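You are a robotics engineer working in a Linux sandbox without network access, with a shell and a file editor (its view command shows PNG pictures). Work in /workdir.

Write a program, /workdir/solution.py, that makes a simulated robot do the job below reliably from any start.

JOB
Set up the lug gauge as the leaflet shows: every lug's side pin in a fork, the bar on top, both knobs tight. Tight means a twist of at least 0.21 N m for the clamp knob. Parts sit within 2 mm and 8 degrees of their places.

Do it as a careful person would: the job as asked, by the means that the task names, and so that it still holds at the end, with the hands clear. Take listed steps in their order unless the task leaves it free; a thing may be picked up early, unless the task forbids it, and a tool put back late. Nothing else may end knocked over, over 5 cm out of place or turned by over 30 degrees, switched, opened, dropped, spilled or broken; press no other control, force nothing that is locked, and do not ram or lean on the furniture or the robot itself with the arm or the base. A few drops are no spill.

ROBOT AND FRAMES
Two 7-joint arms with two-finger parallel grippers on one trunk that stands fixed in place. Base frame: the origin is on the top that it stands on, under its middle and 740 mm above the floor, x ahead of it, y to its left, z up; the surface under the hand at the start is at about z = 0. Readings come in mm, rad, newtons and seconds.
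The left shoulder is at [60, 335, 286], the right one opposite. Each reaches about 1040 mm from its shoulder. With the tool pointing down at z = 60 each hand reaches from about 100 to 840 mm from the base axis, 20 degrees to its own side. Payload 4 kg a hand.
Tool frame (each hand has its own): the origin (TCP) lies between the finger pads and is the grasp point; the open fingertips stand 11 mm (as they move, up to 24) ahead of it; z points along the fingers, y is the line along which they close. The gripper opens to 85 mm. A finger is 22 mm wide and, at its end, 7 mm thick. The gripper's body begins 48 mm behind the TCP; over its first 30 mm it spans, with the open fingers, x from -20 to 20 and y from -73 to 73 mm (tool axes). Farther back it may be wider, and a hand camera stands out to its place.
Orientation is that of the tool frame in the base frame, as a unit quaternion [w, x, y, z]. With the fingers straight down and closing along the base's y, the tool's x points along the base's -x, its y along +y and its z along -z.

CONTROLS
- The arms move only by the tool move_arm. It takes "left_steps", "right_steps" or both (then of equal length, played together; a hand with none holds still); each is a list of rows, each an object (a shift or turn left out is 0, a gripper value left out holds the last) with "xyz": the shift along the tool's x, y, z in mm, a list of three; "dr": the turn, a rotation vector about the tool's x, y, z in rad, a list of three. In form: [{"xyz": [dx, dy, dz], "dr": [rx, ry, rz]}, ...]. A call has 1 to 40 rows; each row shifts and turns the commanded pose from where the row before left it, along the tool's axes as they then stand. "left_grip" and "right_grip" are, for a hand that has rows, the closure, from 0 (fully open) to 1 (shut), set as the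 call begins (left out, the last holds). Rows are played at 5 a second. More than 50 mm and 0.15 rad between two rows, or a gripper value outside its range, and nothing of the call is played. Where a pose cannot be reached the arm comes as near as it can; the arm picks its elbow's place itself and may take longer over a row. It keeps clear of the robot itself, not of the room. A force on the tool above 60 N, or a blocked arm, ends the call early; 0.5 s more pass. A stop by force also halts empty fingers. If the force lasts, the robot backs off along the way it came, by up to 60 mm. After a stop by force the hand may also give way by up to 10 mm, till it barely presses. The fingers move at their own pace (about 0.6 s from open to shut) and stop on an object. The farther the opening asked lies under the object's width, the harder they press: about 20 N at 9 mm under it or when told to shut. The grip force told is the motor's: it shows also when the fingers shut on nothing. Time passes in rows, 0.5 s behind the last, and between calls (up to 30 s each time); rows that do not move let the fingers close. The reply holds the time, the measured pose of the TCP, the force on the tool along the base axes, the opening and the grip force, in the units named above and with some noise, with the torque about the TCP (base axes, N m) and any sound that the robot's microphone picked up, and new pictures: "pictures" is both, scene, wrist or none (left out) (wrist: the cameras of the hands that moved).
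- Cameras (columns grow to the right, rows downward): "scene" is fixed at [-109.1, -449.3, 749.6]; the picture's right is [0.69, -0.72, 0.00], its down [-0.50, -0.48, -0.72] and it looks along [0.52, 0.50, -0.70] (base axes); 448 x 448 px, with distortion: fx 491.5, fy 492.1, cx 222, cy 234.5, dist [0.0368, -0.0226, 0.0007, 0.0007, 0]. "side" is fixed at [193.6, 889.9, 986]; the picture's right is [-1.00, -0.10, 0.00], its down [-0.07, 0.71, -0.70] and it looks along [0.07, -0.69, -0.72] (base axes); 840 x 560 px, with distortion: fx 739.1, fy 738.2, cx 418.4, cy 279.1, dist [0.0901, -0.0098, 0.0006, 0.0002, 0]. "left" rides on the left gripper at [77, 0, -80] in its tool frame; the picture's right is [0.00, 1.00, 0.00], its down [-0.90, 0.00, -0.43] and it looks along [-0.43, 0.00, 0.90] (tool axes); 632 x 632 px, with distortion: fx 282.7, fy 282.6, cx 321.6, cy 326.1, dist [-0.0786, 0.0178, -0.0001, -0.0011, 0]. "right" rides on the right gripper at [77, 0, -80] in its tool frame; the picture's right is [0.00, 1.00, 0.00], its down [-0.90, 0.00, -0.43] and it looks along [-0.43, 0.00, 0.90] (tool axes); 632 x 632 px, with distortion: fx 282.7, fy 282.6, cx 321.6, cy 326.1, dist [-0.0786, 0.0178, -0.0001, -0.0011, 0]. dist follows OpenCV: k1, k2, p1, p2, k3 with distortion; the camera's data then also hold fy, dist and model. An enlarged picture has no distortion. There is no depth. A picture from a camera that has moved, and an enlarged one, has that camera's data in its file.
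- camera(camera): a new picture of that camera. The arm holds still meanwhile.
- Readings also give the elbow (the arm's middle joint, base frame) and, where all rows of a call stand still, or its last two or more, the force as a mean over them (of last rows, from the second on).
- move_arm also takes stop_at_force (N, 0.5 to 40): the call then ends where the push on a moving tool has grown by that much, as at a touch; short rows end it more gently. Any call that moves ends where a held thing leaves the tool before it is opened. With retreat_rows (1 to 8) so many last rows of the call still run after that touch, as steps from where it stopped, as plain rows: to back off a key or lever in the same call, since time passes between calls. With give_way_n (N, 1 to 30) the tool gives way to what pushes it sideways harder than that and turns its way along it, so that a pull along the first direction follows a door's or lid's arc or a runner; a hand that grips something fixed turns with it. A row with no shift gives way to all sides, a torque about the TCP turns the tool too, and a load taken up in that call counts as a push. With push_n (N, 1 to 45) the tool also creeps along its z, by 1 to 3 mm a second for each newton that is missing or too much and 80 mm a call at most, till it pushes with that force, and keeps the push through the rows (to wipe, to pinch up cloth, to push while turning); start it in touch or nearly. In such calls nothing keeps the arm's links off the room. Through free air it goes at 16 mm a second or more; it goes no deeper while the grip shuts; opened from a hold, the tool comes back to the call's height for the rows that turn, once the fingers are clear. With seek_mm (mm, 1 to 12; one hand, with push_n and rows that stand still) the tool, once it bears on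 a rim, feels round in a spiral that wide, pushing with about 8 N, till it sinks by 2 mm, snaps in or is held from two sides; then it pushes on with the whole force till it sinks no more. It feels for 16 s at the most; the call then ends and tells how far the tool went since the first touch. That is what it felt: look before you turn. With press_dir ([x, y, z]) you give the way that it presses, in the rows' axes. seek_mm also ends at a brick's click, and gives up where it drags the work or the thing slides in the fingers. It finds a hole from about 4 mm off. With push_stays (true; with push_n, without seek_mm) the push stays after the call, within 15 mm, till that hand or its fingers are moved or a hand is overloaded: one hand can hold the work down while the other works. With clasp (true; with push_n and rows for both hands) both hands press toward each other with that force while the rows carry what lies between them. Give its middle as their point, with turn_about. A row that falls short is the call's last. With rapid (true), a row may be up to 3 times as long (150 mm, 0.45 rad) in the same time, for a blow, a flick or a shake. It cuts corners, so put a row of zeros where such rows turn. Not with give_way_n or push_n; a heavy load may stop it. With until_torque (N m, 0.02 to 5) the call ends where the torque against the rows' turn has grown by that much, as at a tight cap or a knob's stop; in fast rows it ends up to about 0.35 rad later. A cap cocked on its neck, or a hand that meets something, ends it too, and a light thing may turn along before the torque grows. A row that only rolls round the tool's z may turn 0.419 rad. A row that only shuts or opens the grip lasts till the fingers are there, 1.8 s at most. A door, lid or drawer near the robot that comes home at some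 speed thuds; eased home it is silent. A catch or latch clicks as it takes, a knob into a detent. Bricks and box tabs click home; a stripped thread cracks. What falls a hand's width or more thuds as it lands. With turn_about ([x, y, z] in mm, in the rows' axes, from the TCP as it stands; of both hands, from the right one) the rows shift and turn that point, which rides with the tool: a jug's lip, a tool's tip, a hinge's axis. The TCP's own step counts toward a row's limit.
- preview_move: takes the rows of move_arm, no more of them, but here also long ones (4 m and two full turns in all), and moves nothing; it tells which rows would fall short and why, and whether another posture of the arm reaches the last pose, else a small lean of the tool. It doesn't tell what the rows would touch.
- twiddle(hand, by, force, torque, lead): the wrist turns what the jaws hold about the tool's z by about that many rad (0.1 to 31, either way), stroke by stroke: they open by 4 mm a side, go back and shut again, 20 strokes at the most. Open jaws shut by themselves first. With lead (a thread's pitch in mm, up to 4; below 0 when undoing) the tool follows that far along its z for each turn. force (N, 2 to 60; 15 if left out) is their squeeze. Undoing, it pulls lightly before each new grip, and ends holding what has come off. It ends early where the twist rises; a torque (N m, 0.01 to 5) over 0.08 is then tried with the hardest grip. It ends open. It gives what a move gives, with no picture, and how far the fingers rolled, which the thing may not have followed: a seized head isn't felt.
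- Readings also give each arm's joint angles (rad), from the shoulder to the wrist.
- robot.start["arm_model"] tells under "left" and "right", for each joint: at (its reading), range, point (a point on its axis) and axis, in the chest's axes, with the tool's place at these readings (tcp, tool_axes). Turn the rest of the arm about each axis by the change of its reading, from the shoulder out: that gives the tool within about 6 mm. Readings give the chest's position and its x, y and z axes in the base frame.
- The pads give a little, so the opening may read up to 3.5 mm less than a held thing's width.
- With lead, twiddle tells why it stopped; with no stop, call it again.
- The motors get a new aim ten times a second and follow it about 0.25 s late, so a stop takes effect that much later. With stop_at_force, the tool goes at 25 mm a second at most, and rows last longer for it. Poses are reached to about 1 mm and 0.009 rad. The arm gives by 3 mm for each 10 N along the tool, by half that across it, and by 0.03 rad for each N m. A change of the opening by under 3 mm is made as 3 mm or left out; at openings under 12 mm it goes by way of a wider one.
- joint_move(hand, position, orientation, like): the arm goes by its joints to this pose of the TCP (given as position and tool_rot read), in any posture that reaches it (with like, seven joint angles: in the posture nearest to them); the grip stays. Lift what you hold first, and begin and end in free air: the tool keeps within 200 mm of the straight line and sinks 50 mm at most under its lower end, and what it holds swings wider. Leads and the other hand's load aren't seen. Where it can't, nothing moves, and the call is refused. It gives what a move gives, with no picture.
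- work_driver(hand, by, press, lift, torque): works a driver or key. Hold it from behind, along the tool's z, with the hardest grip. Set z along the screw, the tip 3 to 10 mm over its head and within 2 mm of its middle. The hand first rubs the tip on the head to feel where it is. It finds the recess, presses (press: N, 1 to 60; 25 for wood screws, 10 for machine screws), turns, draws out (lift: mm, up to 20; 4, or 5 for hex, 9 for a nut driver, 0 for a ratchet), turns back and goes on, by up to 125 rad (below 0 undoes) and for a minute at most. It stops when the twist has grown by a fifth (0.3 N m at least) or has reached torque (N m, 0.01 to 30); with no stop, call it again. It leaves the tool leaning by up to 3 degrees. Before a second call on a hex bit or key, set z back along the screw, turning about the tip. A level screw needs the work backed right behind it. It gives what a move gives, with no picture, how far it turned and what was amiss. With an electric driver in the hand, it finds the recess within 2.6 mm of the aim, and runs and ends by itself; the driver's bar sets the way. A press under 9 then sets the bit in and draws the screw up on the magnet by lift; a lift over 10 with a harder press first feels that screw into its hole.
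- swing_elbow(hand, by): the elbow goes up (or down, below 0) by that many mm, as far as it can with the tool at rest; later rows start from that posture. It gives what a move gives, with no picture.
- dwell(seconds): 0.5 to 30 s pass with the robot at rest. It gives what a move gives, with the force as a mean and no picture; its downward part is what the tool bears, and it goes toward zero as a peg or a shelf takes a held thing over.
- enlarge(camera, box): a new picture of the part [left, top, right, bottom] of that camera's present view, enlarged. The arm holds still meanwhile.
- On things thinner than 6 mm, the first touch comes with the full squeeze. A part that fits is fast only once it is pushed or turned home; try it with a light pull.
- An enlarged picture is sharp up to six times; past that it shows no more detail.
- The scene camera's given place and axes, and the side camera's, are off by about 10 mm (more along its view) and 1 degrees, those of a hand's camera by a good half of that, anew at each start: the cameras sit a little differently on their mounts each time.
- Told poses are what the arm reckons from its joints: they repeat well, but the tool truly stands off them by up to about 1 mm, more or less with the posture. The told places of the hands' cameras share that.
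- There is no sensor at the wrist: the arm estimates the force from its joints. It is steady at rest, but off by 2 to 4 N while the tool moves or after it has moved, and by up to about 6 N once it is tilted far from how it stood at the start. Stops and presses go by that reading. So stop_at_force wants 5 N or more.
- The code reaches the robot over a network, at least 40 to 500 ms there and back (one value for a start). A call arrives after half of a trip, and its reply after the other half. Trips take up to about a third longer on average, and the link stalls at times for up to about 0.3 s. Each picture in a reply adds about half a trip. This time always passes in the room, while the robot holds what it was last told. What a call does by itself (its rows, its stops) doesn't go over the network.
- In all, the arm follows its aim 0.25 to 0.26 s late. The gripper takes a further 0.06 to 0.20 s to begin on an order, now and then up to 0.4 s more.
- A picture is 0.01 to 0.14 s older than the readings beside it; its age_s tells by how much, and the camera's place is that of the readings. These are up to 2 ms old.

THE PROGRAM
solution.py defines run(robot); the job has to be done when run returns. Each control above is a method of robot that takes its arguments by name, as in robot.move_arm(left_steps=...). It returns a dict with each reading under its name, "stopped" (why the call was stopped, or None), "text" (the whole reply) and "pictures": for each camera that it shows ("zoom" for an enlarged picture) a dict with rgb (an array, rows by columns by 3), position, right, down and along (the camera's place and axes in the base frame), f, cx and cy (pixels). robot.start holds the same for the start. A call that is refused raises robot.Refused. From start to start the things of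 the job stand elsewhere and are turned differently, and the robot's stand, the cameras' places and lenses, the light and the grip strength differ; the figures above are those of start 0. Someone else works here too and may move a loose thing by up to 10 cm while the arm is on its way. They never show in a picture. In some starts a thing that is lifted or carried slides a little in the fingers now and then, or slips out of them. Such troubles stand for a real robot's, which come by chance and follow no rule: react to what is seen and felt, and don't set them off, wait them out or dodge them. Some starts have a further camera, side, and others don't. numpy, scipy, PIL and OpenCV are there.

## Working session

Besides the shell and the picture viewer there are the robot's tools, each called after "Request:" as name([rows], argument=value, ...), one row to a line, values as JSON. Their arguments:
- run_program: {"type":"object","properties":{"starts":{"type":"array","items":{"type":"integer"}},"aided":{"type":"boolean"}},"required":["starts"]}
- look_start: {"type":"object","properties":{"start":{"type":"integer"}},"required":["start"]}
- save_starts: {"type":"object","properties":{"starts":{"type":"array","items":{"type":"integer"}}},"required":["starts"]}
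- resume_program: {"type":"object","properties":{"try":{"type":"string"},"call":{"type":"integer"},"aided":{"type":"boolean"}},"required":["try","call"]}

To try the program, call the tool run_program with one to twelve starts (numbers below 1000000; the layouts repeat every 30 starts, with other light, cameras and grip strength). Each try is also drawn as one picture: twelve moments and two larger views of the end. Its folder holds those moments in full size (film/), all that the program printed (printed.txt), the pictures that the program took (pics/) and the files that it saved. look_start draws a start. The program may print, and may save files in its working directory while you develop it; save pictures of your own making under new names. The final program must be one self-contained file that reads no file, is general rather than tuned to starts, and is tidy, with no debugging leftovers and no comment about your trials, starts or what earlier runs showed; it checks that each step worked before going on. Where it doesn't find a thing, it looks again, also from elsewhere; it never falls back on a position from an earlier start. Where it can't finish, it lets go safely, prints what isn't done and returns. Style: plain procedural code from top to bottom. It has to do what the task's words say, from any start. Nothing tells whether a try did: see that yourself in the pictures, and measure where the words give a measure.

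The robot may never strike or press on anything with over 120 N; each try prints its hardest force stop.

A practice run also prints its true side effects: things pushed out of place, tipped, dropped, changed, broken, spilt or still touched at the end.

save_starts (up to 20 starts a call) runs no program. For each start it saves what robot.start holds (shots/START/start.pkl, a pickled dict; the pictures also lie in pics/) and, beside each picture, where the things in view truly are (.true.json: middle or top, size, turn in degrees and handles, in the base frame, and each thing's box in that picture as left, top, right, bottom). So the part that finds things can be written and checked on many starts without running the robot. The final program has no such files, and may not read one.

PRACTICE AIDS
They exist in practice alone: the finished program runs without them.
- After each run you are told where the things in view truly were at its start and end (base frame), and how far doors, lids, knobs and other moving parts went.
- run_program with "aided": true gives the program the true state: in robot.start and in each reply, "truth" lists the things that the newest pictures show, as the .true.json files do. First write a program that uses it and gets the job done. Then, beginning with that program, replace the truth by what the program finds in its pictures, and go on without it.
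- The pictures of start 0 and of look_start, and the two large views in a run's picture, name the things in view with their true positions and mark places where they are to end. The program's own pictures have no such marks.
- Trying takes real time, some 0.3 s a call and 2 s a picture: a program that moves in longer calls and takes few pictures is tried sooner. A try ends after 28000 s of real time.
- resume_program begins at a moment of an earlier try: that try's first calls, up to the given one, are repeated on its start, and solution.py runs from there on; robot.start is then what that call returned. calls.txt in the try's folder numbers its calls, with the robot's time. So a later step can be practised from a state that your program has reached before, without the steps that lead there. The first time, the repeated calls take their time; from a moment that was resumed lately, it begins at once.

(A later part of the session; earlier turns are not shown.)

```bash
cd /workdir && cat lib0.py cad.py f6.py tl.py mont.py
```

```text
import numpy as np, cv2, pickle
from scipy.spatial.transform import Rotation as Rot
def qmat(q): return Rot.from_quat([q[1],q[2],q[3],q[0]]).as_matrix()
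def Rz(a): return Rot.from_rotvec([0,0,a]).as_matrix()
DOWN=np.diag([-1.,1,-1])
S={}
def pose(h):
    r=S['last']; return np.array(r[h+'_position'],float), qmat(r[h+'_tool_rot'])
def rows_to(p0,R0,p1,R1,step=45,ang=0.14):
    rv=Rot.from_matrix(R0.T@R1).as_rotvec()
    n=max(1,int(np.ceil(np.linalg.norm(p1-p0)/step)),int(np.ceil(np.linalg.norm(rv)/ang)))
    rows=[];R=R0
    for i in range(n):
        rows.append({'xyz':(R.T@(p1-p0)/n).tolist(),'dr':(rv/n).tolist()})
        R=R@Rot.from_rotvec(rv/n).as_matrix()
    return rows
def go(robot,h,p,R,**kw):
    p0,R0=pose(h)
    rows=rows_to(p0,R0,np.array(p,float),R)
    r=robot.move_arm(**{h+'_steps':rows},**kw); S['last']=r
    p2,R2=pose(h)
    print(h,'goal',np.round(p,1),'got',p2,'ang err',np.round(Rot.from_matrix(R2.T@R).as_rotvec(),4),r['stopped'],r[h+'_wrist_force'],r['time_s'])
    return r
CAMP=np.array([77.,0,-80]); 
def cam_pose(target,dist,tilt,az):
    """tool pose so that the camera looks at target from dist; view direction tilt from vertical toward azimuth az"""
    R=Rz(az)@Rot.from_rotvec([0,-(tilt-np.arctan2(.43,.903)),0]).as_matrix()@DOWN
    al=R@np.array([-.43,0,.903])
    return np.array(target)-al*dist-R@CAMP,R
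def save(name,pic):
    cv2.imwrite(name+'.png',pic['rgb'][...,::-1]); pickle.dump(pic,open(name+'.pkl','wb'))
def project(pic,P):
    P=np.atleast_2d(P)-pic['position']
    x=P@pic['right']/(P@pic['along']); y=P@pic['down']/(P@pic['along'])
    if 'dist' in pic:
        k1,k2,p1,p2,k3=pic['dist']; r2=x*x+y*y; g=1+k1*r2+k2*r2*r2+k3*r2**3
        x,y=x*g+2*p1*x*y+p2*(r2+2*x*x),y*g+p1*(r2+2*y*y)+2*p2*x*y
    return np.c_[pic['f']*x+pic['cx'],pic.get('fy',pic['f'])*y+pic['cy']]
def goto(robot,h,p,R,grip=None):
    kw={} if grip is None else {h+'_grip':grip}
    p0,R0=pose(h)
    rows=rows_to(p0,R0,np.array(p,float),R)+[{'xyz':[0,0,0]}]*2
    r=robot.move_arm(**{h+'_steps':rows},**kw); S['last']=r
    p2,R2=pose(h)
    print(h,np.round(p,1),'err',np.round(p2-p,1),np.round(Rot.from_matrix(R2.T@R).as_rotvec(),4),r['stopped'],r[h+'_wrist_force'],r['time_s'],r[h+'_joint angles'])
    return r
def shot(robot,h,name,target,half):
    c=dict(robot.start['pictures'][h]); p,R=pose(h)
    c.update(position=p+R@CAMP,right=R@[0,1,0],down=R@[-.903,0,-.43],along=R@[-.43,0,.903])
    u=project(c,target)[0]; d=np.linalg.norm(c['position']-target); w=max(53,half*c['f']/d)
    u=np.clip(u,w,632-w)
    r=robot.enlarge(camera=h,box=[int(u[0]-w),int(u[1]-w),int(u[0]-w)+int(2*w),int(u[1]-w)+int(2*w)])
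    pic=r['pictures']['zoom']; pic['tp']=p; pic['tR']=R; pic['hand']=h; pic['width']=S['last'][h+'_width']
    save(name,pic)
from vis import *
import pickle,glob
from scipy.spatial import cKDTree
np.set_printoptions(precision=2,suppress=True,linewidth=200)
D=dict(bx=145,by=36,bz=16,dy=-21,d1=21,d2=89,d3=-29,d4=-81,dr=3,dh=10,dtr=2,dc=2,sx=127,sy=8,sr=4,sh=48,str=3,sc=1.2,
 kx=52,ky=24.5,kz=12,hy=-17.5,hw=34,hr_=26,hrad=3.6,n0=-38,pitch=34,py=-5.5,pr=1.7,ph=5,ptr=1.0,pc=1.2,
 r0=1,r1=17.5,ri=6,ro=8.5,rh=2,rh2=3.2,f0=9.5,f1=13.5,fy=11.5,fi=2.5,fo=5,fh=6.5,fh2=8,fto=5.5,
 Lx=140,Ly=9,Lz=10,Lh=4.8,Ls=2.8,Lsx=127,
 c0=5,c1=5,cy=5,cz=12,tz=2.5,tx=17,tr=5,thr=2.1,tpr=1.75,tph=16,spz=6.5,spr=1.8,spl=16,colr=2.3,coll=7.5,
 nr=15,nz0=5,nz=15,nh=4.4,hub=8,
 gx=11,gt=7.5,gl=37.5,gz=24,gi=0,gc=3)
def base(D):
    s=[box(-D['bx'],D['bx'],-D['by'],D['by'],-D['bz'],0)]
    s+=[lathe(D[k],D['dy'],[(D['dr'],0),(D['dr'],D['dh']-D['dc']),(D['dtr'],D['dh'])]) for k in ('d1','d2','d3','d4')]
    s+=[lathe(k*D['sx'],D['sy'],[(D['sr'],0),(D['sr'],D['sh']-D['sc']),(D['str'],D['sh'])]) for k in (-1,1)]
    return make_model(s,pitch=1.5)
def block(D,m):
    z=D['kz']; s=[box(-D['kx'],D['kx'],-D['ky'],D['ky'],0,z)]
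    for i in range(3):
        x=m*(D['n0']+i*D['pitch'])
        s.append(lathe(x,D['py'],[(D['pr'],z),(D['pr'],z+D['ph']-D['pc']),(D['ptr'],z+D['ph'])],12))
        for k in (-1,1):
            s.append(np.array([[x+k*a,y,z+b] for y in (D['r0'],D['r1']) for a,b in ((D['ri'],0),(D['ro'],0),(D['ri'],D['rh']),(D['ro'],D['rh']),((D['ri']+D['ro'])/2,D['rh2']))]))
            s.append(np.array([[x+m*a,D['fy']+k*y,z+b] for a in (D['f0'],D['f1']) for y,b in ((D['fi'],0),(D['fo'],0),(D['fi'],D['fh']),(D['fto'],D['fh2']))]))
    w=D['hw'] if m>0 else D['hr_']
    return make_model(s,[(k*w,D['hy'],z,D['hrad'],1) for k in (-1,1)],1.0)
def bar(D):
    return make_model([box(-D['Lx'],D['Lx'],-D['Ly'],D['Ly'],0,D['Lz'])],[(k*D['Lsx'],0,D['Lz'],D['Lh'],1) for k in (-1,1)]+[(k*D['pitch'],0,D['Lz'],D['Ls'],1) for k in (-2.5,-1.5,-.5,.5,1.5,2.5)],1.5)
def lug(D,m):
    t=lathe(D['tx'],0,[(D['tr'],0),(D['tr'],D['tz'])])
    side=lambda prof: lathe(0,D['spz'],prof,12)[:,[0,2,1]]*[1,m,1]
    s=[box(-D['c0'],D['c1'],-D['cy'],D['cy'],0,D['cz']),np.vstack([box(0,1,-D['tr'],D['tr'],0,D['tz']),t]),
       lathe(0,0,[(D['tpr'],11),(D['tpr'],D['tph']-.5),(D['tpr']-.5,D['tph'])],12),side([(D['spr'],4),(D['spr'],D['spl']-.5),(D['spr']-.5,D['spl'])]),side([(D['colr'],4),(D['colr'],D['coll'])])]
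    return make_model(s,[(D['tx'],0,D['tz'],D['thr'],1),(D['tx'],0,0,D['thr'],-1)],0.5)
def knob(D):
    return make_model([lathe(0,0,[(D['nr'],D['nz0']),(D['nr'],D['nz'])],12),lathe(0,0,[(D['hub'],0),(D['hub'],D['nz0'])],12)],[(0,0,D['nz'],D['nh'],1)],0.8)
BUILD=dict(base=base,white=lambda D:block(D,1),red=lambda D:block(D,-1),bar=bar,gold=lambda D:lug(D,-1),black=lambda D:lug(D,1),knob=knob)
def load(f):
    p=pickle.load(open(f,'rb')); v=make_view(p); v['hand']=p['hand']; v['name']=f; v['tool']=frame(p['tR'],p['tp']); v['width']=p['width']; return v
def draw(v,items,scale=1):
    im=cv2.resize(v['rgb'][...,::-1],None,fx=scale,fy=scale,interpolation=cv2.INTER_CUBIC).copy()
    for model,T in items:
        i=seen_edges(model,v,T)
        for u in (pixels(v,put(T,model['P'][i]))+.5)*scale-.5: cv2.circle(im,tuple((u*16).round().astype(int)),8,(0,255,0),-1,cv2.LINE_AA,4)
    return im
def bundle(obs,poses,cams,D,free,sig,free_cam=True,viewsig=0,verbose=True,flat=()):
    """obs: (view,posekey); poses: key->(modelname,T); cams: key->correction"""
    pk=list(poses); ck=list(cams); views=list({id(v):v for v,_ in obs}.values()); vid={id(v):i for i,v in enumerate(views)}
    for v in views: v.setdefault('d',np.eye(4))
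    o_c=6*len(pk); o_v=o_c+6*len(ck); o_d=o_v+6*len(views); n=o_d+len(free)
    for sigma in sig:
        names={poses[k][0] for k in pk}; M={m:BUILD[m](D) for m in names}; dP={}
        for m in names:
            dP[m]=[]
            for f in free:
                M2=BUILD[m]({**D,f:D[f]+0.01}); key=lambda M:np.c_[M['P'],3*(M['N1']+M['N2'])]
                d,j=cKDTree(key(M2)).query(key(M[m])); dd=(M2['P'][j]-M[m]['P'])/0.01; dd-=M[m]['T']*(dd*M[m]['T']).sum(1)[:,None]; dd[norm(dd,axis=1)>4]=0; dP[m].append(dd)
        profs=[]
        TT=lambda v,k: inv(v['told']@cams[v['cam']]@v['d'])@poses[k][1]
        for v,k in obs:
            T=TT(v,k); m=M[poses[k][0]]; i=seen_edges(m,v,T,v.get('covers',())); 
            profs.append((edge_profiles(m,v,T,i,3*sigma+.5),i) if len(i)>5 else None)
        H=np.zeros((n,n)); g=np.zeros(n); rs=[]
        for (v,k),pi in zip(obs,profs):
            if pi is None: continue
            pr,i=pi; T=TT(v,k); s0=edge_shift(pr,v,T); r,w,q=edge_pull(pr,s0,sigma); J=np.zeros((len(r),n))
            for a in range(6):
                e=np.zeros(6); e[a]=1e-3 if a<3 else 1e-5
                J[:,6*pk.index(k)+a]=(edge_shift(pr,v,T@step_of(e))-s0)/e[a]
                jc=(edge_shift(pr,v,inv(step_of(e))@T)-s0)/e[a]
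                J[:,o_c+6*ck.index(v['cam'])+a]=jc; J[:,o_v+6*vid[id(v)]+a]=jc
            for a,f in enumerate(free):
                J[:,o_d+a]=(edge_shift({**pr,'P':pr['P']+0.01*dP[poses[k][0]][a][i]},v,T)-s0)/0.01
            w=w*np.minimum(pr['scale']/3,2)
            H+=J.T@(w[:,None]*J); g+=J.T@(w*r); rs.append((np.sqrt((w*r*r).sum()/w.sum()),q.mean()))
        lam=np.r_[np.concatenate([[.01]*3+([1e12,1e12,10] if k in flat else [10]*3) for k in pk]),np.tile([.01]*3+[100]*3 if free_cam else [1e12]*6,len(ck)),np.tile([1/viewsig**2]*3+[(300/viewsig)**2]*3 if viewsig else [1e12]*6,len(views)),np.full(len(free),3.)]
        for j,v in enumerate(views):
            if viewsig: g[o_v+6*j:o_v+6*j+6]-=lam[o_v+6*j:o_v+6*j+6]*np.r_[v['d'][:3,3],rotvec(v['d'])]
        x=np.linalg.solve(H+np.diag(lam),g)*1.3
        for j,k in enumerate(pk): poses[k]=(poses[k][0],poses[k][1]@step_of(x[6*j:6*j+6]))
        for j,k in enumerate(ck): cams[k]=cams[k]@step_of(x[o_c+6*j:o_c+6*j+6])
        for j,v in enumerate(views): v['d']=v['d']@step_of(x[o_v+6*j:o_v+6*j+6])
        for a,f in enumerate(free): D[f]+=x[o_d+a]
    if verbose:
        print('rms,q',np.mean(rs,0))
        for k in pk: print(k,poses[k][1][:3,3],np.degrees(Rotation.from_matrix(poses[k][1][:3,:3]).as_euler('xyz')))
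        for k in ck: print(k,cams[k][:3,3],np.degrees(rotvec(cams[k])))
        if free: print({f:round(float(D[f]),2) for f in free})
    return TT
def tipz(w): return 24.3-57.15+np.sqrt(57.15**2-(w/2-5.5)**2)
def finger(D,m):
    a=np.linspace(0,np.pi/2,5); r=D['gc']
    prof=[(k*(D['gx']-r+r*np.cos(t)),-r+r*np.sin(t)) for t in a for k in (-1,1)]+[(k*D['gx'],-D['gl']) for k in (-1,1)]
    return make_model([np.array([[x,m*y,z] for x,z in prof for y in (0,D['gt'])])],[],0.5)
BUILD['f+']=lambda D:finger(D,1); BUILD['f-']=lambda D:finger(D,-1)
from cad import *
from lib0 import qmat
from mont import mont
import itertools,time
D.update(gc=4.9,gt=6.6)
F={1:finger(D,1),-1:finger(D,-1)}
def calib(mount,V):
    place=lambda v,s: at(0,s*v['width']/2,tipz(v['width']))
    terms=[(F[s],v,(lambda x,v=v,s=s: inv(mount@step_of(x))@place(v,s)),()) for v in V for s in (1,-1)]
    sp=[8,8,12,.012,.012,.012]
    G=grid(np.arange(-15,15.1,1),np.arange(-15,15.1,1),np.arange(-24,24.1,2))
    sc=0
    for v in V:
        maps=edge_maps(v,0.012*v['f'])
        sc=sc+sum(shift_scores(F[s],v,maps,inv(mount)@place(v,s),-G,most=100) for s in (1,-1))
    res=[fit(terms,np.r_[g,0,0,0],sp,[.7,.4,.25]) for g in peaks(G,sc,2.5,8)]
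    x=max(res,key=lambda r:r[1])[0]
    return fit(terms,x,sp,[.2,.12,.12])+(np.round([r[1] for r in res],2),)
out={};ims=[]
for s in range(0,30):
  d=pickle.load(open(f'shots/{s}/start.pkl','rb'))
  for h in ('left','right'):
    v=make_view(straighten(d['pictures'][h])); v['width']=d[h+'_width']
    mount=inv(frame(qmat(d[h+'_tool_rot']),d[h+'_position']))@v['told']
    x,q,r=calib(mount,[v]); print(s,h[0],x[:3].round(1),np.degrees(x[3:]).round(1),round(q,2),r.argmax(),end='\n' if h=='right' else ' | '); out[s,h]=step_of(x)
    ims.append((q,draw(v,[(F[k],inv(mount@step_of(x))@at(0,k*v['width']/2,tipz(v['width']))) for k in (1,-1)],2)[600:1264,200:1100]))
pickle.dump(out,open('f5.pkl','wb'))
ims.sort(key=lambda a:a[0]); mont([i for _,i in ims[:4]],'pics/a.png',2,600)
import json,glob,sys
def truth(s):
    out=[]
    for f in sorted(glob.glob(f'shots/{s}/pics/*.true.json')):
        for t in json.load(open(f))['things']:
            if not any(o['name']==t['name'] and o['centre']==t['centre'] for o in out): out.append(t)
    return sorted(out,key=lambda t:t['name'])
if __name__=='__main__':
    for s in map(int,sys.argv[1:]):
        print('---',s)
        for t in truth(s):
            print('  ',t['name'],t['centre'],t.get('size'),t.get('yaw'),t.get('tilt'),t.get('foot_top_z'))
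import cv2,numpy as np,sys
def mont(files,out,cols=3,size=632):
    ims=[]
    for f in files:
        im=cv2.imread(f) if isinstance(f,str) else f
        im=cv2.resize(im,(size,size),interpolation=cv2.INTER_AREA)
        if isinstance(f,str): cv2.putText(im,f.split('/')[-1][:-4],(5,20),0,0.6,(0,255,255),1)
        ims.append(im)
    while len(ims)%cols: ims.append(ims[0]*0)
    cv2.imwrite(out,np.vstack([np.hstack(ims[i:i+cols]) for i in range(0,len(ims),cols)]))
if __name__=='__main__':
    mont(sys.argv[4:],sys.argv[1],int(sys.argv[2]),int(sys.argv[3]))
```

View /workdir/start0/pics/000_side.png

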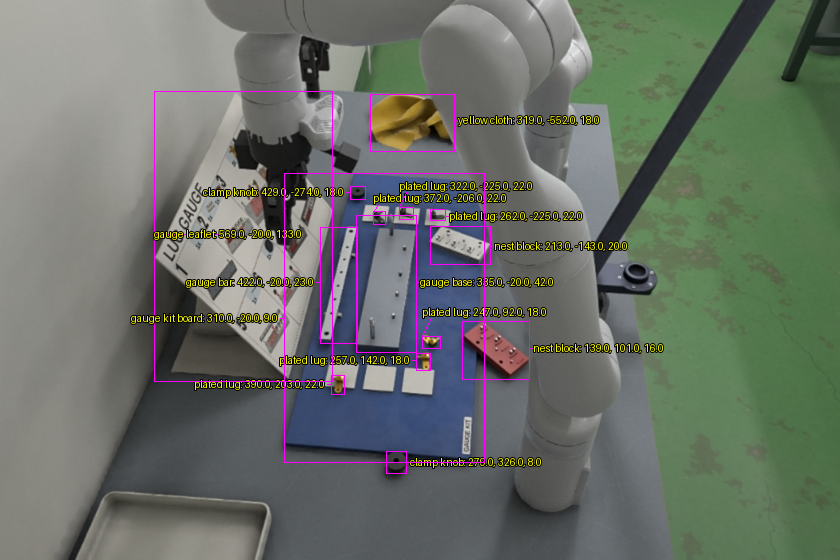

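View /workdir/start0/pics/000_left.png

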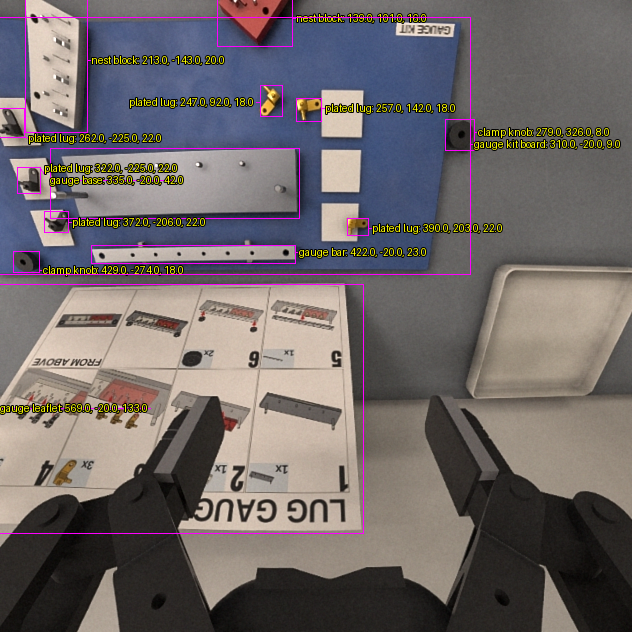

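View /workdir/start0/pics/000_scene.png

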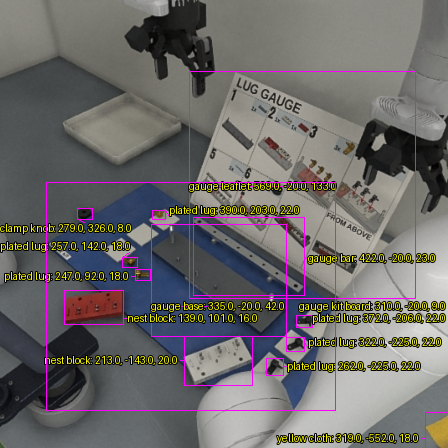

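```bash
cd /workdir && python tl.py 0 21 29 12 && ls runs/* | head -100 && cat shots/0/pics/*left.true.json | head -c 2500
```

```text
--- 0
   clamp knob [279.0, 326.0, 8.0] [30.0, 30.0, 15.0] 0.0 0 [0.0, 15.0]
   clamp knob [429.0, -274.0, 18.0] [30.0, 30.0, 15.0] -16.0 0 [10.0, 25.0]
   gauge bar [422.0, -20.0, 23.0] [280.0, 18.0, 10.0] -90.0 0 [18.0, 28.0]
   gauge base [335.0, -20.0, 42.0] [290.0, 72.0, 64.0] -90.0 0 [10.0, 74.0]
   gauge kit board [310.0, -20.0, 9.0] [660.0, 280.0, 18.0] -90.0 0 [0.0, 18.0]
   gauge leaflet [569.0, -20.0, 133.0] [420.0, 193.0, 265.0] -90.0 0 [0.0, 265.0]
   nest block [139.0, 101.0, 16.0] [104.0, 49.0, 20.0] 140.0 7 [0.0, 32.0]
   nest block [213.0, -143.0, 20.0] [104.0, 49.0, 20.0] -23.0 0 [10.0, 30.0]
   plated lug [247.0, 92.0, 18.0] [27.0, 21.0, 16.0] -46.0 0 [10.0, 26.0]
   plated lug [257.0, 142.0, 18.0] [27.0, 21.0, 16.0] 98.0 0 [10.0, 26.0]
   plated lug [390.0, 203.0, 22.0] [27.0, 21.0, 16.0] 88.0 0 [14.0, 30.0]
   plated lug [372.0, -206.0, 22.0] [27.0, 21.0, 16.0] 137.0 0 [14.0, 30.0]
   plated lug [322.0, -225.0, 22.0] [27.0, 21.0, 16.0] 160.0 0 [14.0, 30.0]
   plated lug [262.0, -225.0, 22.0] [27.0, 21.0, 16.0] -174.0 0 [14.0, 30.0]
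   yellow cloth [319.0, -552.0, 18.0] None None None None
--- 21
   clamp knob [250.0, 309.0, 18.0] [30.0, 30.0, 15.0] 66.0 0 [10.0, 25.0]
   clamp knob [350.0, -294.0, 18.0] [30.0, 30.0, 15.0] 92.0 0 [10.0, 25.0]
   gauge bar [422.0, 30.0, 23.0] [280.0, 18.0, 10.0] -90.0 0 [18.0, 28.0]
   gauge base [335.0, 30.0, 42.0] [290.0, 72.0, 64.0] -90.0 0 [10.0, 74.0]
   gauge kit board [310.0, 30.0, 9.0] [660.0, 280.0, 18.0] -90.0 0 [0.0, 18.0]
   gauge leaflet [570.0, 30.0, 133.0] [420.0, 193.0, 265.0] -90.0 0 [0.0, 265.0]
   nest block [167.0, 149.0, 19.0] [104.0, 49.0, 20.0] -99.0 18 [0.0, 38.0]
   nest block [171.0, -150.0, 20.0] [104.0, 49.0, 20.0] 109.0 0 [10.0, 30.0]
   plated lug [246.0, 186.0, 18.0] [27.0, 21.0, 16.0] -119.0 0 [10.0, 26.0]
   plated lug [322.0, 235.0, 22.0] [27.0, 21.0, 16.0] -160.0 0 [14.0, 30.0]
   plated lug [434.0, 237.0, 18.0] [27.0, 21.0, 16.0] -166.0 0 [10.0, 26.0]
   plated lug [425.0, -155.0, 20.0] [27.0, 21.0, 16.0] 83.0 90 [10.0, 31.0]
   plated lug [257.0, 70.0, 18.0] [27.0, 21.0, 16.0] -82.0 0 [10.0, 26.0]
   plated lug [259.0, -113.0, 18.0] [27.0, 21.0, 16.0] 90.0 0 [10.0, 26.0]
   white tray [555.0, 580.0, 15.0] [230.0, 230.0, 30.0] -90.0 0 [0.0, 30.0]
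--- 29
   clamp knob [354.0, 292.0, 18.0] [30.0, 30.0, 15.0] 54.0 0 [10.0, 25.0]
   clamp knob [381.0, -242.0, 18.0] [30.0, 30.0, 15.0] 167.0 0 [10.0, 25.0]
   gauge bar [427.0, 38.0, 23.0] [280.0, 18.0, 10.0] -90.0 0 [18.0, 28.0]
   gauge base [313.0, 23.0, 42.0] [290.0, 72.0, 64.0] 87.0 0 [10.0, 74.0]
   gauge kit board [315.0, 38.0, 9.0] [660.0, 280.0, 18.0] -90.0 0 [0.0, 18.0]
   gauge leaflet [577.0, 52.0, 133.0] [420.0, 193.0, 265.0] -91.0 0 [0.0, 265.0]
   nest block [167.0, 208.0, 18.0] [104.0, 49.0, 20.0] 116.0 11 [0.0, 37.0]
   nest block [232.0, -36.0, 20.0] [104.0, 49.0, 20.0] -90.0 0 [10.0, 30.0]
   plated lug [431.0, 212.0, 18.0] [27.0, 21.0, 16.0] 100.0 0 [10.0, 26.0]
   plated lug [350.0, 227.0, 22.0] [27.0, 21.0, 16.0] 137.0 0 [14.0, 30.0]
   plated lug [274.0, 205.0, 20.0] [27.0, 21.0, 16.0] 116.0 10 [10.0, 31.0]
   plated lug [353.0, -172.0, 22.0] [27.0, 21.0, 16.0] -160.0 0 [14.0, 30.0]
   plated lug [435.0, -145.0, 18.0] [27.0, 21.0, 16.0] 98.0 0 [10.0, 26.0]
   plated lug [271.0, -178.0, 22.0] [27.0, 21.0, 16.0] -53.0 0 [14.0, 30.0]
--- 12
   clamp knob [424.0, 331.0, 18.0] [30.0, 30.0, 15.0] 44.0 0 [10.0, 25.0]
   clamp knob [370.0, -309.0, 12.0] [30.0, 30.0, 15.0] -130.0 44 [-7.0, 32.0]
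   gauge bar [422.0, 30.0, 23.0] [280.0, 18.0, 10.0] -90.0 0 [18.0, 28.0]
   gauge base [335.0, 30.0, 42.0] [290.0, 72.0, 64.0] -90.0 0 [10.0, 74.0]
   gauge kit board [310.0, 30.0, 9.0] [660.0, 280.0, 18.0] -90.0 0 [0.0, 18.0]
   gauge leaflet [570.0, 30.0, 133.0] [420.0, 193.0, 265.0] -90.0 0 [0.0, 265.0]
   nest block [200.0, 102.0, 20.0] [104.0, 49.0, 20.0] 151.0 0 [10.0, 30.0]
   nest block [157.0, -147.0, 17.0] [104.0, 49.0, 20.0] 89.0 16 [0.0, 33.0]
   plated lug [263.0, 6.0, 18.0] [27.0, 21.0, 16.0] 87.0 0 [10.0, 26.0]
   plated lug [322.0, 235.0, 22.0] [27.0, 21.0, 16.0] -160.0 0 [14.0, 30.0]
   plated lug [262.0, 235.0, 22.0] [27.0, 21.0, 16.0] 174.0 0 [14.0, 30.0]
   plated lug [422.0, -163.0, 18.0] [27.0, 21.0, 16.0] 119.0 0 [10.0, 26.0]
   plated lug [266.0, -181.0, 22.0] [27.0, 21.0, 16.0] 152.0 0 [14.0, 30.0]
   plated lug [261.0, -67.0, 18.0] [27.0, 21.0, 16.0] -161.0 0 [10.0, 26.0]
   white tray [555.0, 580.0, 15.0] [230.0, 230.0, 30.0] -90.0 0 [0.0, 30.0]
runs/002_start1:
pics

runs/004_start0:
calls.txt
film
film.png
leaf.pkl
leaf.png
leaf0.pkl
leaf0.png
leaf1.pkl
leaf1.png
leaf2.pkl
leaf2.png
leaf3.pkl
leaf3.png
leaf4.pkl
leaf4.png
leaf5.pkl
leaf5.png
leaf6.pkl
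leaf6.png
leaf7.pkl
leaf7.png
pics
printed.txt
solution.py

runs/005_start0:
black0.pkl
black0.png
black1.pkl
black1.png
black2.pkl
black2.png
black3.pkl
black3.png
black4.pkl
black4.png
black5.pkl
black5.png
black6.pkl
black6.png
calls.txt
film
film.png
gold0.pkl
gold0.png
gold1.pkl
gold1.png
gold2.pkl
gold2.png
gold3.pkl
gold3.png
gold4.pkl
gold4.png
gold5.pkl
gold5.png
knob0.pkl
knob0.png
knob1.pkl
knob1.png
knob2.pkl
knob2.png
knob3.pkl
knob3.png
knob4.pkl
knob4.png
pics
printed.txt
red0.pkl
red0.png
red1.pkl
red1.png
red2.pkl
red2.png
red3.pkl
red3.png
red4.pkl
red4.png
solution.py
stud0.pkl
stud0.png
stud1.pkl
stud1.png
stud2.pkl
stud2.png
stud3.pkl
stud3.png
stud4.pkl
stud4.png
stud5.pkl
stud5.png
white0.pkl
white0.png
white1.pkl
white1.png
white2.pkl
white2.png
{"time_s": 0.0, "things": [{"name": "gauge base", "centre": [335.0, -20.0, 42.0], "size": [290.0, 72.0, 64.0], "yaw": -90.0, "tilt": 0, "foot_top_z": [10.0, 74.0], "box": [50, 148, 299, 218]}, {"name": "plated lug", "centre": [247.0, 92.0, 18.0], "size": [27.0, 21.0, 16.0], "yaw": -46.0, "tilt": 0, "foot_top_z": [10.0, 26.0], "box": [260, 85, 282, 116]}, {"name": "plated lug", "centre": [257.0, 142.0, 18.0], "size": [27.0, 21.0, 16.0], "yaw": 98.0, "tilt": 0, "foot_top_z": [10.0, 26.0], "box": [296, 98, 321, 121]}, {"name": "plated lug", "centre": [390.0, 203.0, 22.0], "size": [27.0, 21.0, 16.0], "yaw": 88.0, "tilt": 0, "foot_top_z": [14.0, 30.0], "box": [347, 218, 368, 235]}, {"name": "nest block", "centre": [139.0, 101.0, 16.0], "size": [104.0, 49.0, 20.0], "yaw": 140.0, "tilt": 7, "foot_top_z": [0.0, 32.0], "box": [217, -5, 292, 46]}, {"name": "plated lug", "centre": [372.0, -206.0, 22.0], "size": [27.0, 21.0, 16.0], "yaw": 137.0, "tilt": 0, "foot_top_z": [14.0, 30.0], "box": [44, 211, 68, 232]}, {"name":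 "plated lug", "centre": [322.0, -225.0, 22.0], "size": [27.0, 21.0, 16.0], "yaw": 160.0, "tilt": 0, "foot_top_z": [14.0, 30.0], "box": [17, 167, 40, 193]}, {"name": "plated lug", "centre": [262.0, -225.0, 22.0], "size": [27.0, 21.0, 16.0], "yaw": -174.0, "tilt": 0, "foot_top_z": [14.0, 30.0], "box": [-2, 108, 24, 137]}, {"name": "nest block", "centre": [213.0, -143.0, 20.0], "size": [104.0, 49.0, 20.0], "yaw": -23.0, "tilt": 0, "foot_top_z": [10.0, 30.0], "box": [25, -7, 87, 132]}, {"name": "gauge bar", "centre": [422.0, -20.0, 23.0], "size": [280.0, 18.0, 10.0], "yaw": -90.0, "tilt": 0, "foot_top_z": [18.0, 28.0], "box": [91, 245, 295, 263]}, {"name": "clamp knob", "centre": [279.0, 326.0, 8.0], "size": [30.0, 30.0, 15.0], "yaw": 0.0, "tilt": 0, "foot_top_z": [0.0, 15.0], "box": [445, 119, 474, 150]}, {"name": "clamp knob", "centre": [429.0, -274.0, 18.0], "size": [30.0, 30.0, 15.0], "yaw": -16.0, "tilt": 0, "foot_top_z": [10.0, 25.0], "box": [13, 251, 39, 272]}, {"name": "gauge leaflet", "centre": [569.0, -20.0, 133.0], "size": [420.0, 193.0, 265.0], "yaw": -90.0, "tilt": 0, "foot_top_z": [0.0, 265.0], "box": [-11, 284, 363, 533]}, {"name": "gauge kit board", "centre": [310.0, -20.0, 9.0], "size": [660.0, 280.0, 18.0], "yaw": -90.0, "tilt": 0, "foot_top_z": [0.0, 18.0], "box": [-14, 17, 470, 274]}, {"name": "yellow cloth", "centre": [319.0, -552.0, 18.0], "corners": [[445.0, -598.0, 11.0], [426.0, -484.0, 18.0], [207.0, -527.0, 5.0], [228.0, -593.0, 
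```

```bash
cd /workdir && python mont.py pics/a.png 3 520 runs/005_start0/white0.png runs/005_start0/white2.png runs/005_start0/gold0.png runs/005_start0/gold3.png runs/005_start0/black1.png runs/005_start0/black4.png runs/005_start0/red1.png runs/005_start0/stud1.png runs/006_start3/knob1.png; python mont.py pics/b.png 3 520 runs/004_start0/leaf{0,1,2,3,4,5,6,7}.png; ls runs/006_start3
```

```text
calls.txt
film
film.png
knob0.pkl
knob0.png
knob1.pkl
knob1.png
knob2.pkl
knob2.png
knob3.pkl
knob3.png
left_cal0.pkl
left_cal0.png
left_cal1.pkl
left_cal1.png
left_cal2.pkl
left_cal2.png
left_cal3.pkl
left_cal3.png
left_cal4.pkl
left_cal4.png
left_cal5.pkl
left_cal5.png
left_cal6.pkl
left_cal6.png
left_cal7.pkl
left_cal7.png
left_cal8.pkl
left_cal8.png
left_fin0.pkl
left_fin0.png
left_fin1.pkl
left_fin1.png
left_fin2.pkl
left_fin2.png
left_fin3.pkl
left_fin3.png
left_fin4.pkl
left_fin4.png
left_fin5.pkl
left_fin5.png
left_fin6.pkl
left_fin6.png
left_fin7.pkl
left_fin7.png
pics
printed.txt
right_cal0.pkl
right_cal0.png
right_cal1.pkl
right_cal1.png
right_cal2.pkl
right_cal2.png
right_cal3.pkl
right_cal3.png
right_cal4.pkl
right_cal4.png
right_cal5.pkl
right_cal5.png
right_cal6.pkl
right_cal6.png
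right_cal7.pkl
right_cal7.png
right_cal8.pkl
right_cal8.png
right_fin0.pkl
right_fin0.png
right_fin1.pkl
right_fin1.png
right_fin2.pkl
right_fin2.png
right_fin3.pkl
right_fin3.png
right_fin4.pkl
right_fin4.png
right_fin5.pkl
right_fin5.png
right_fin6.pkl
right_fin6.png
right_fin7.pkl
right_fin7.png
solution.py
```

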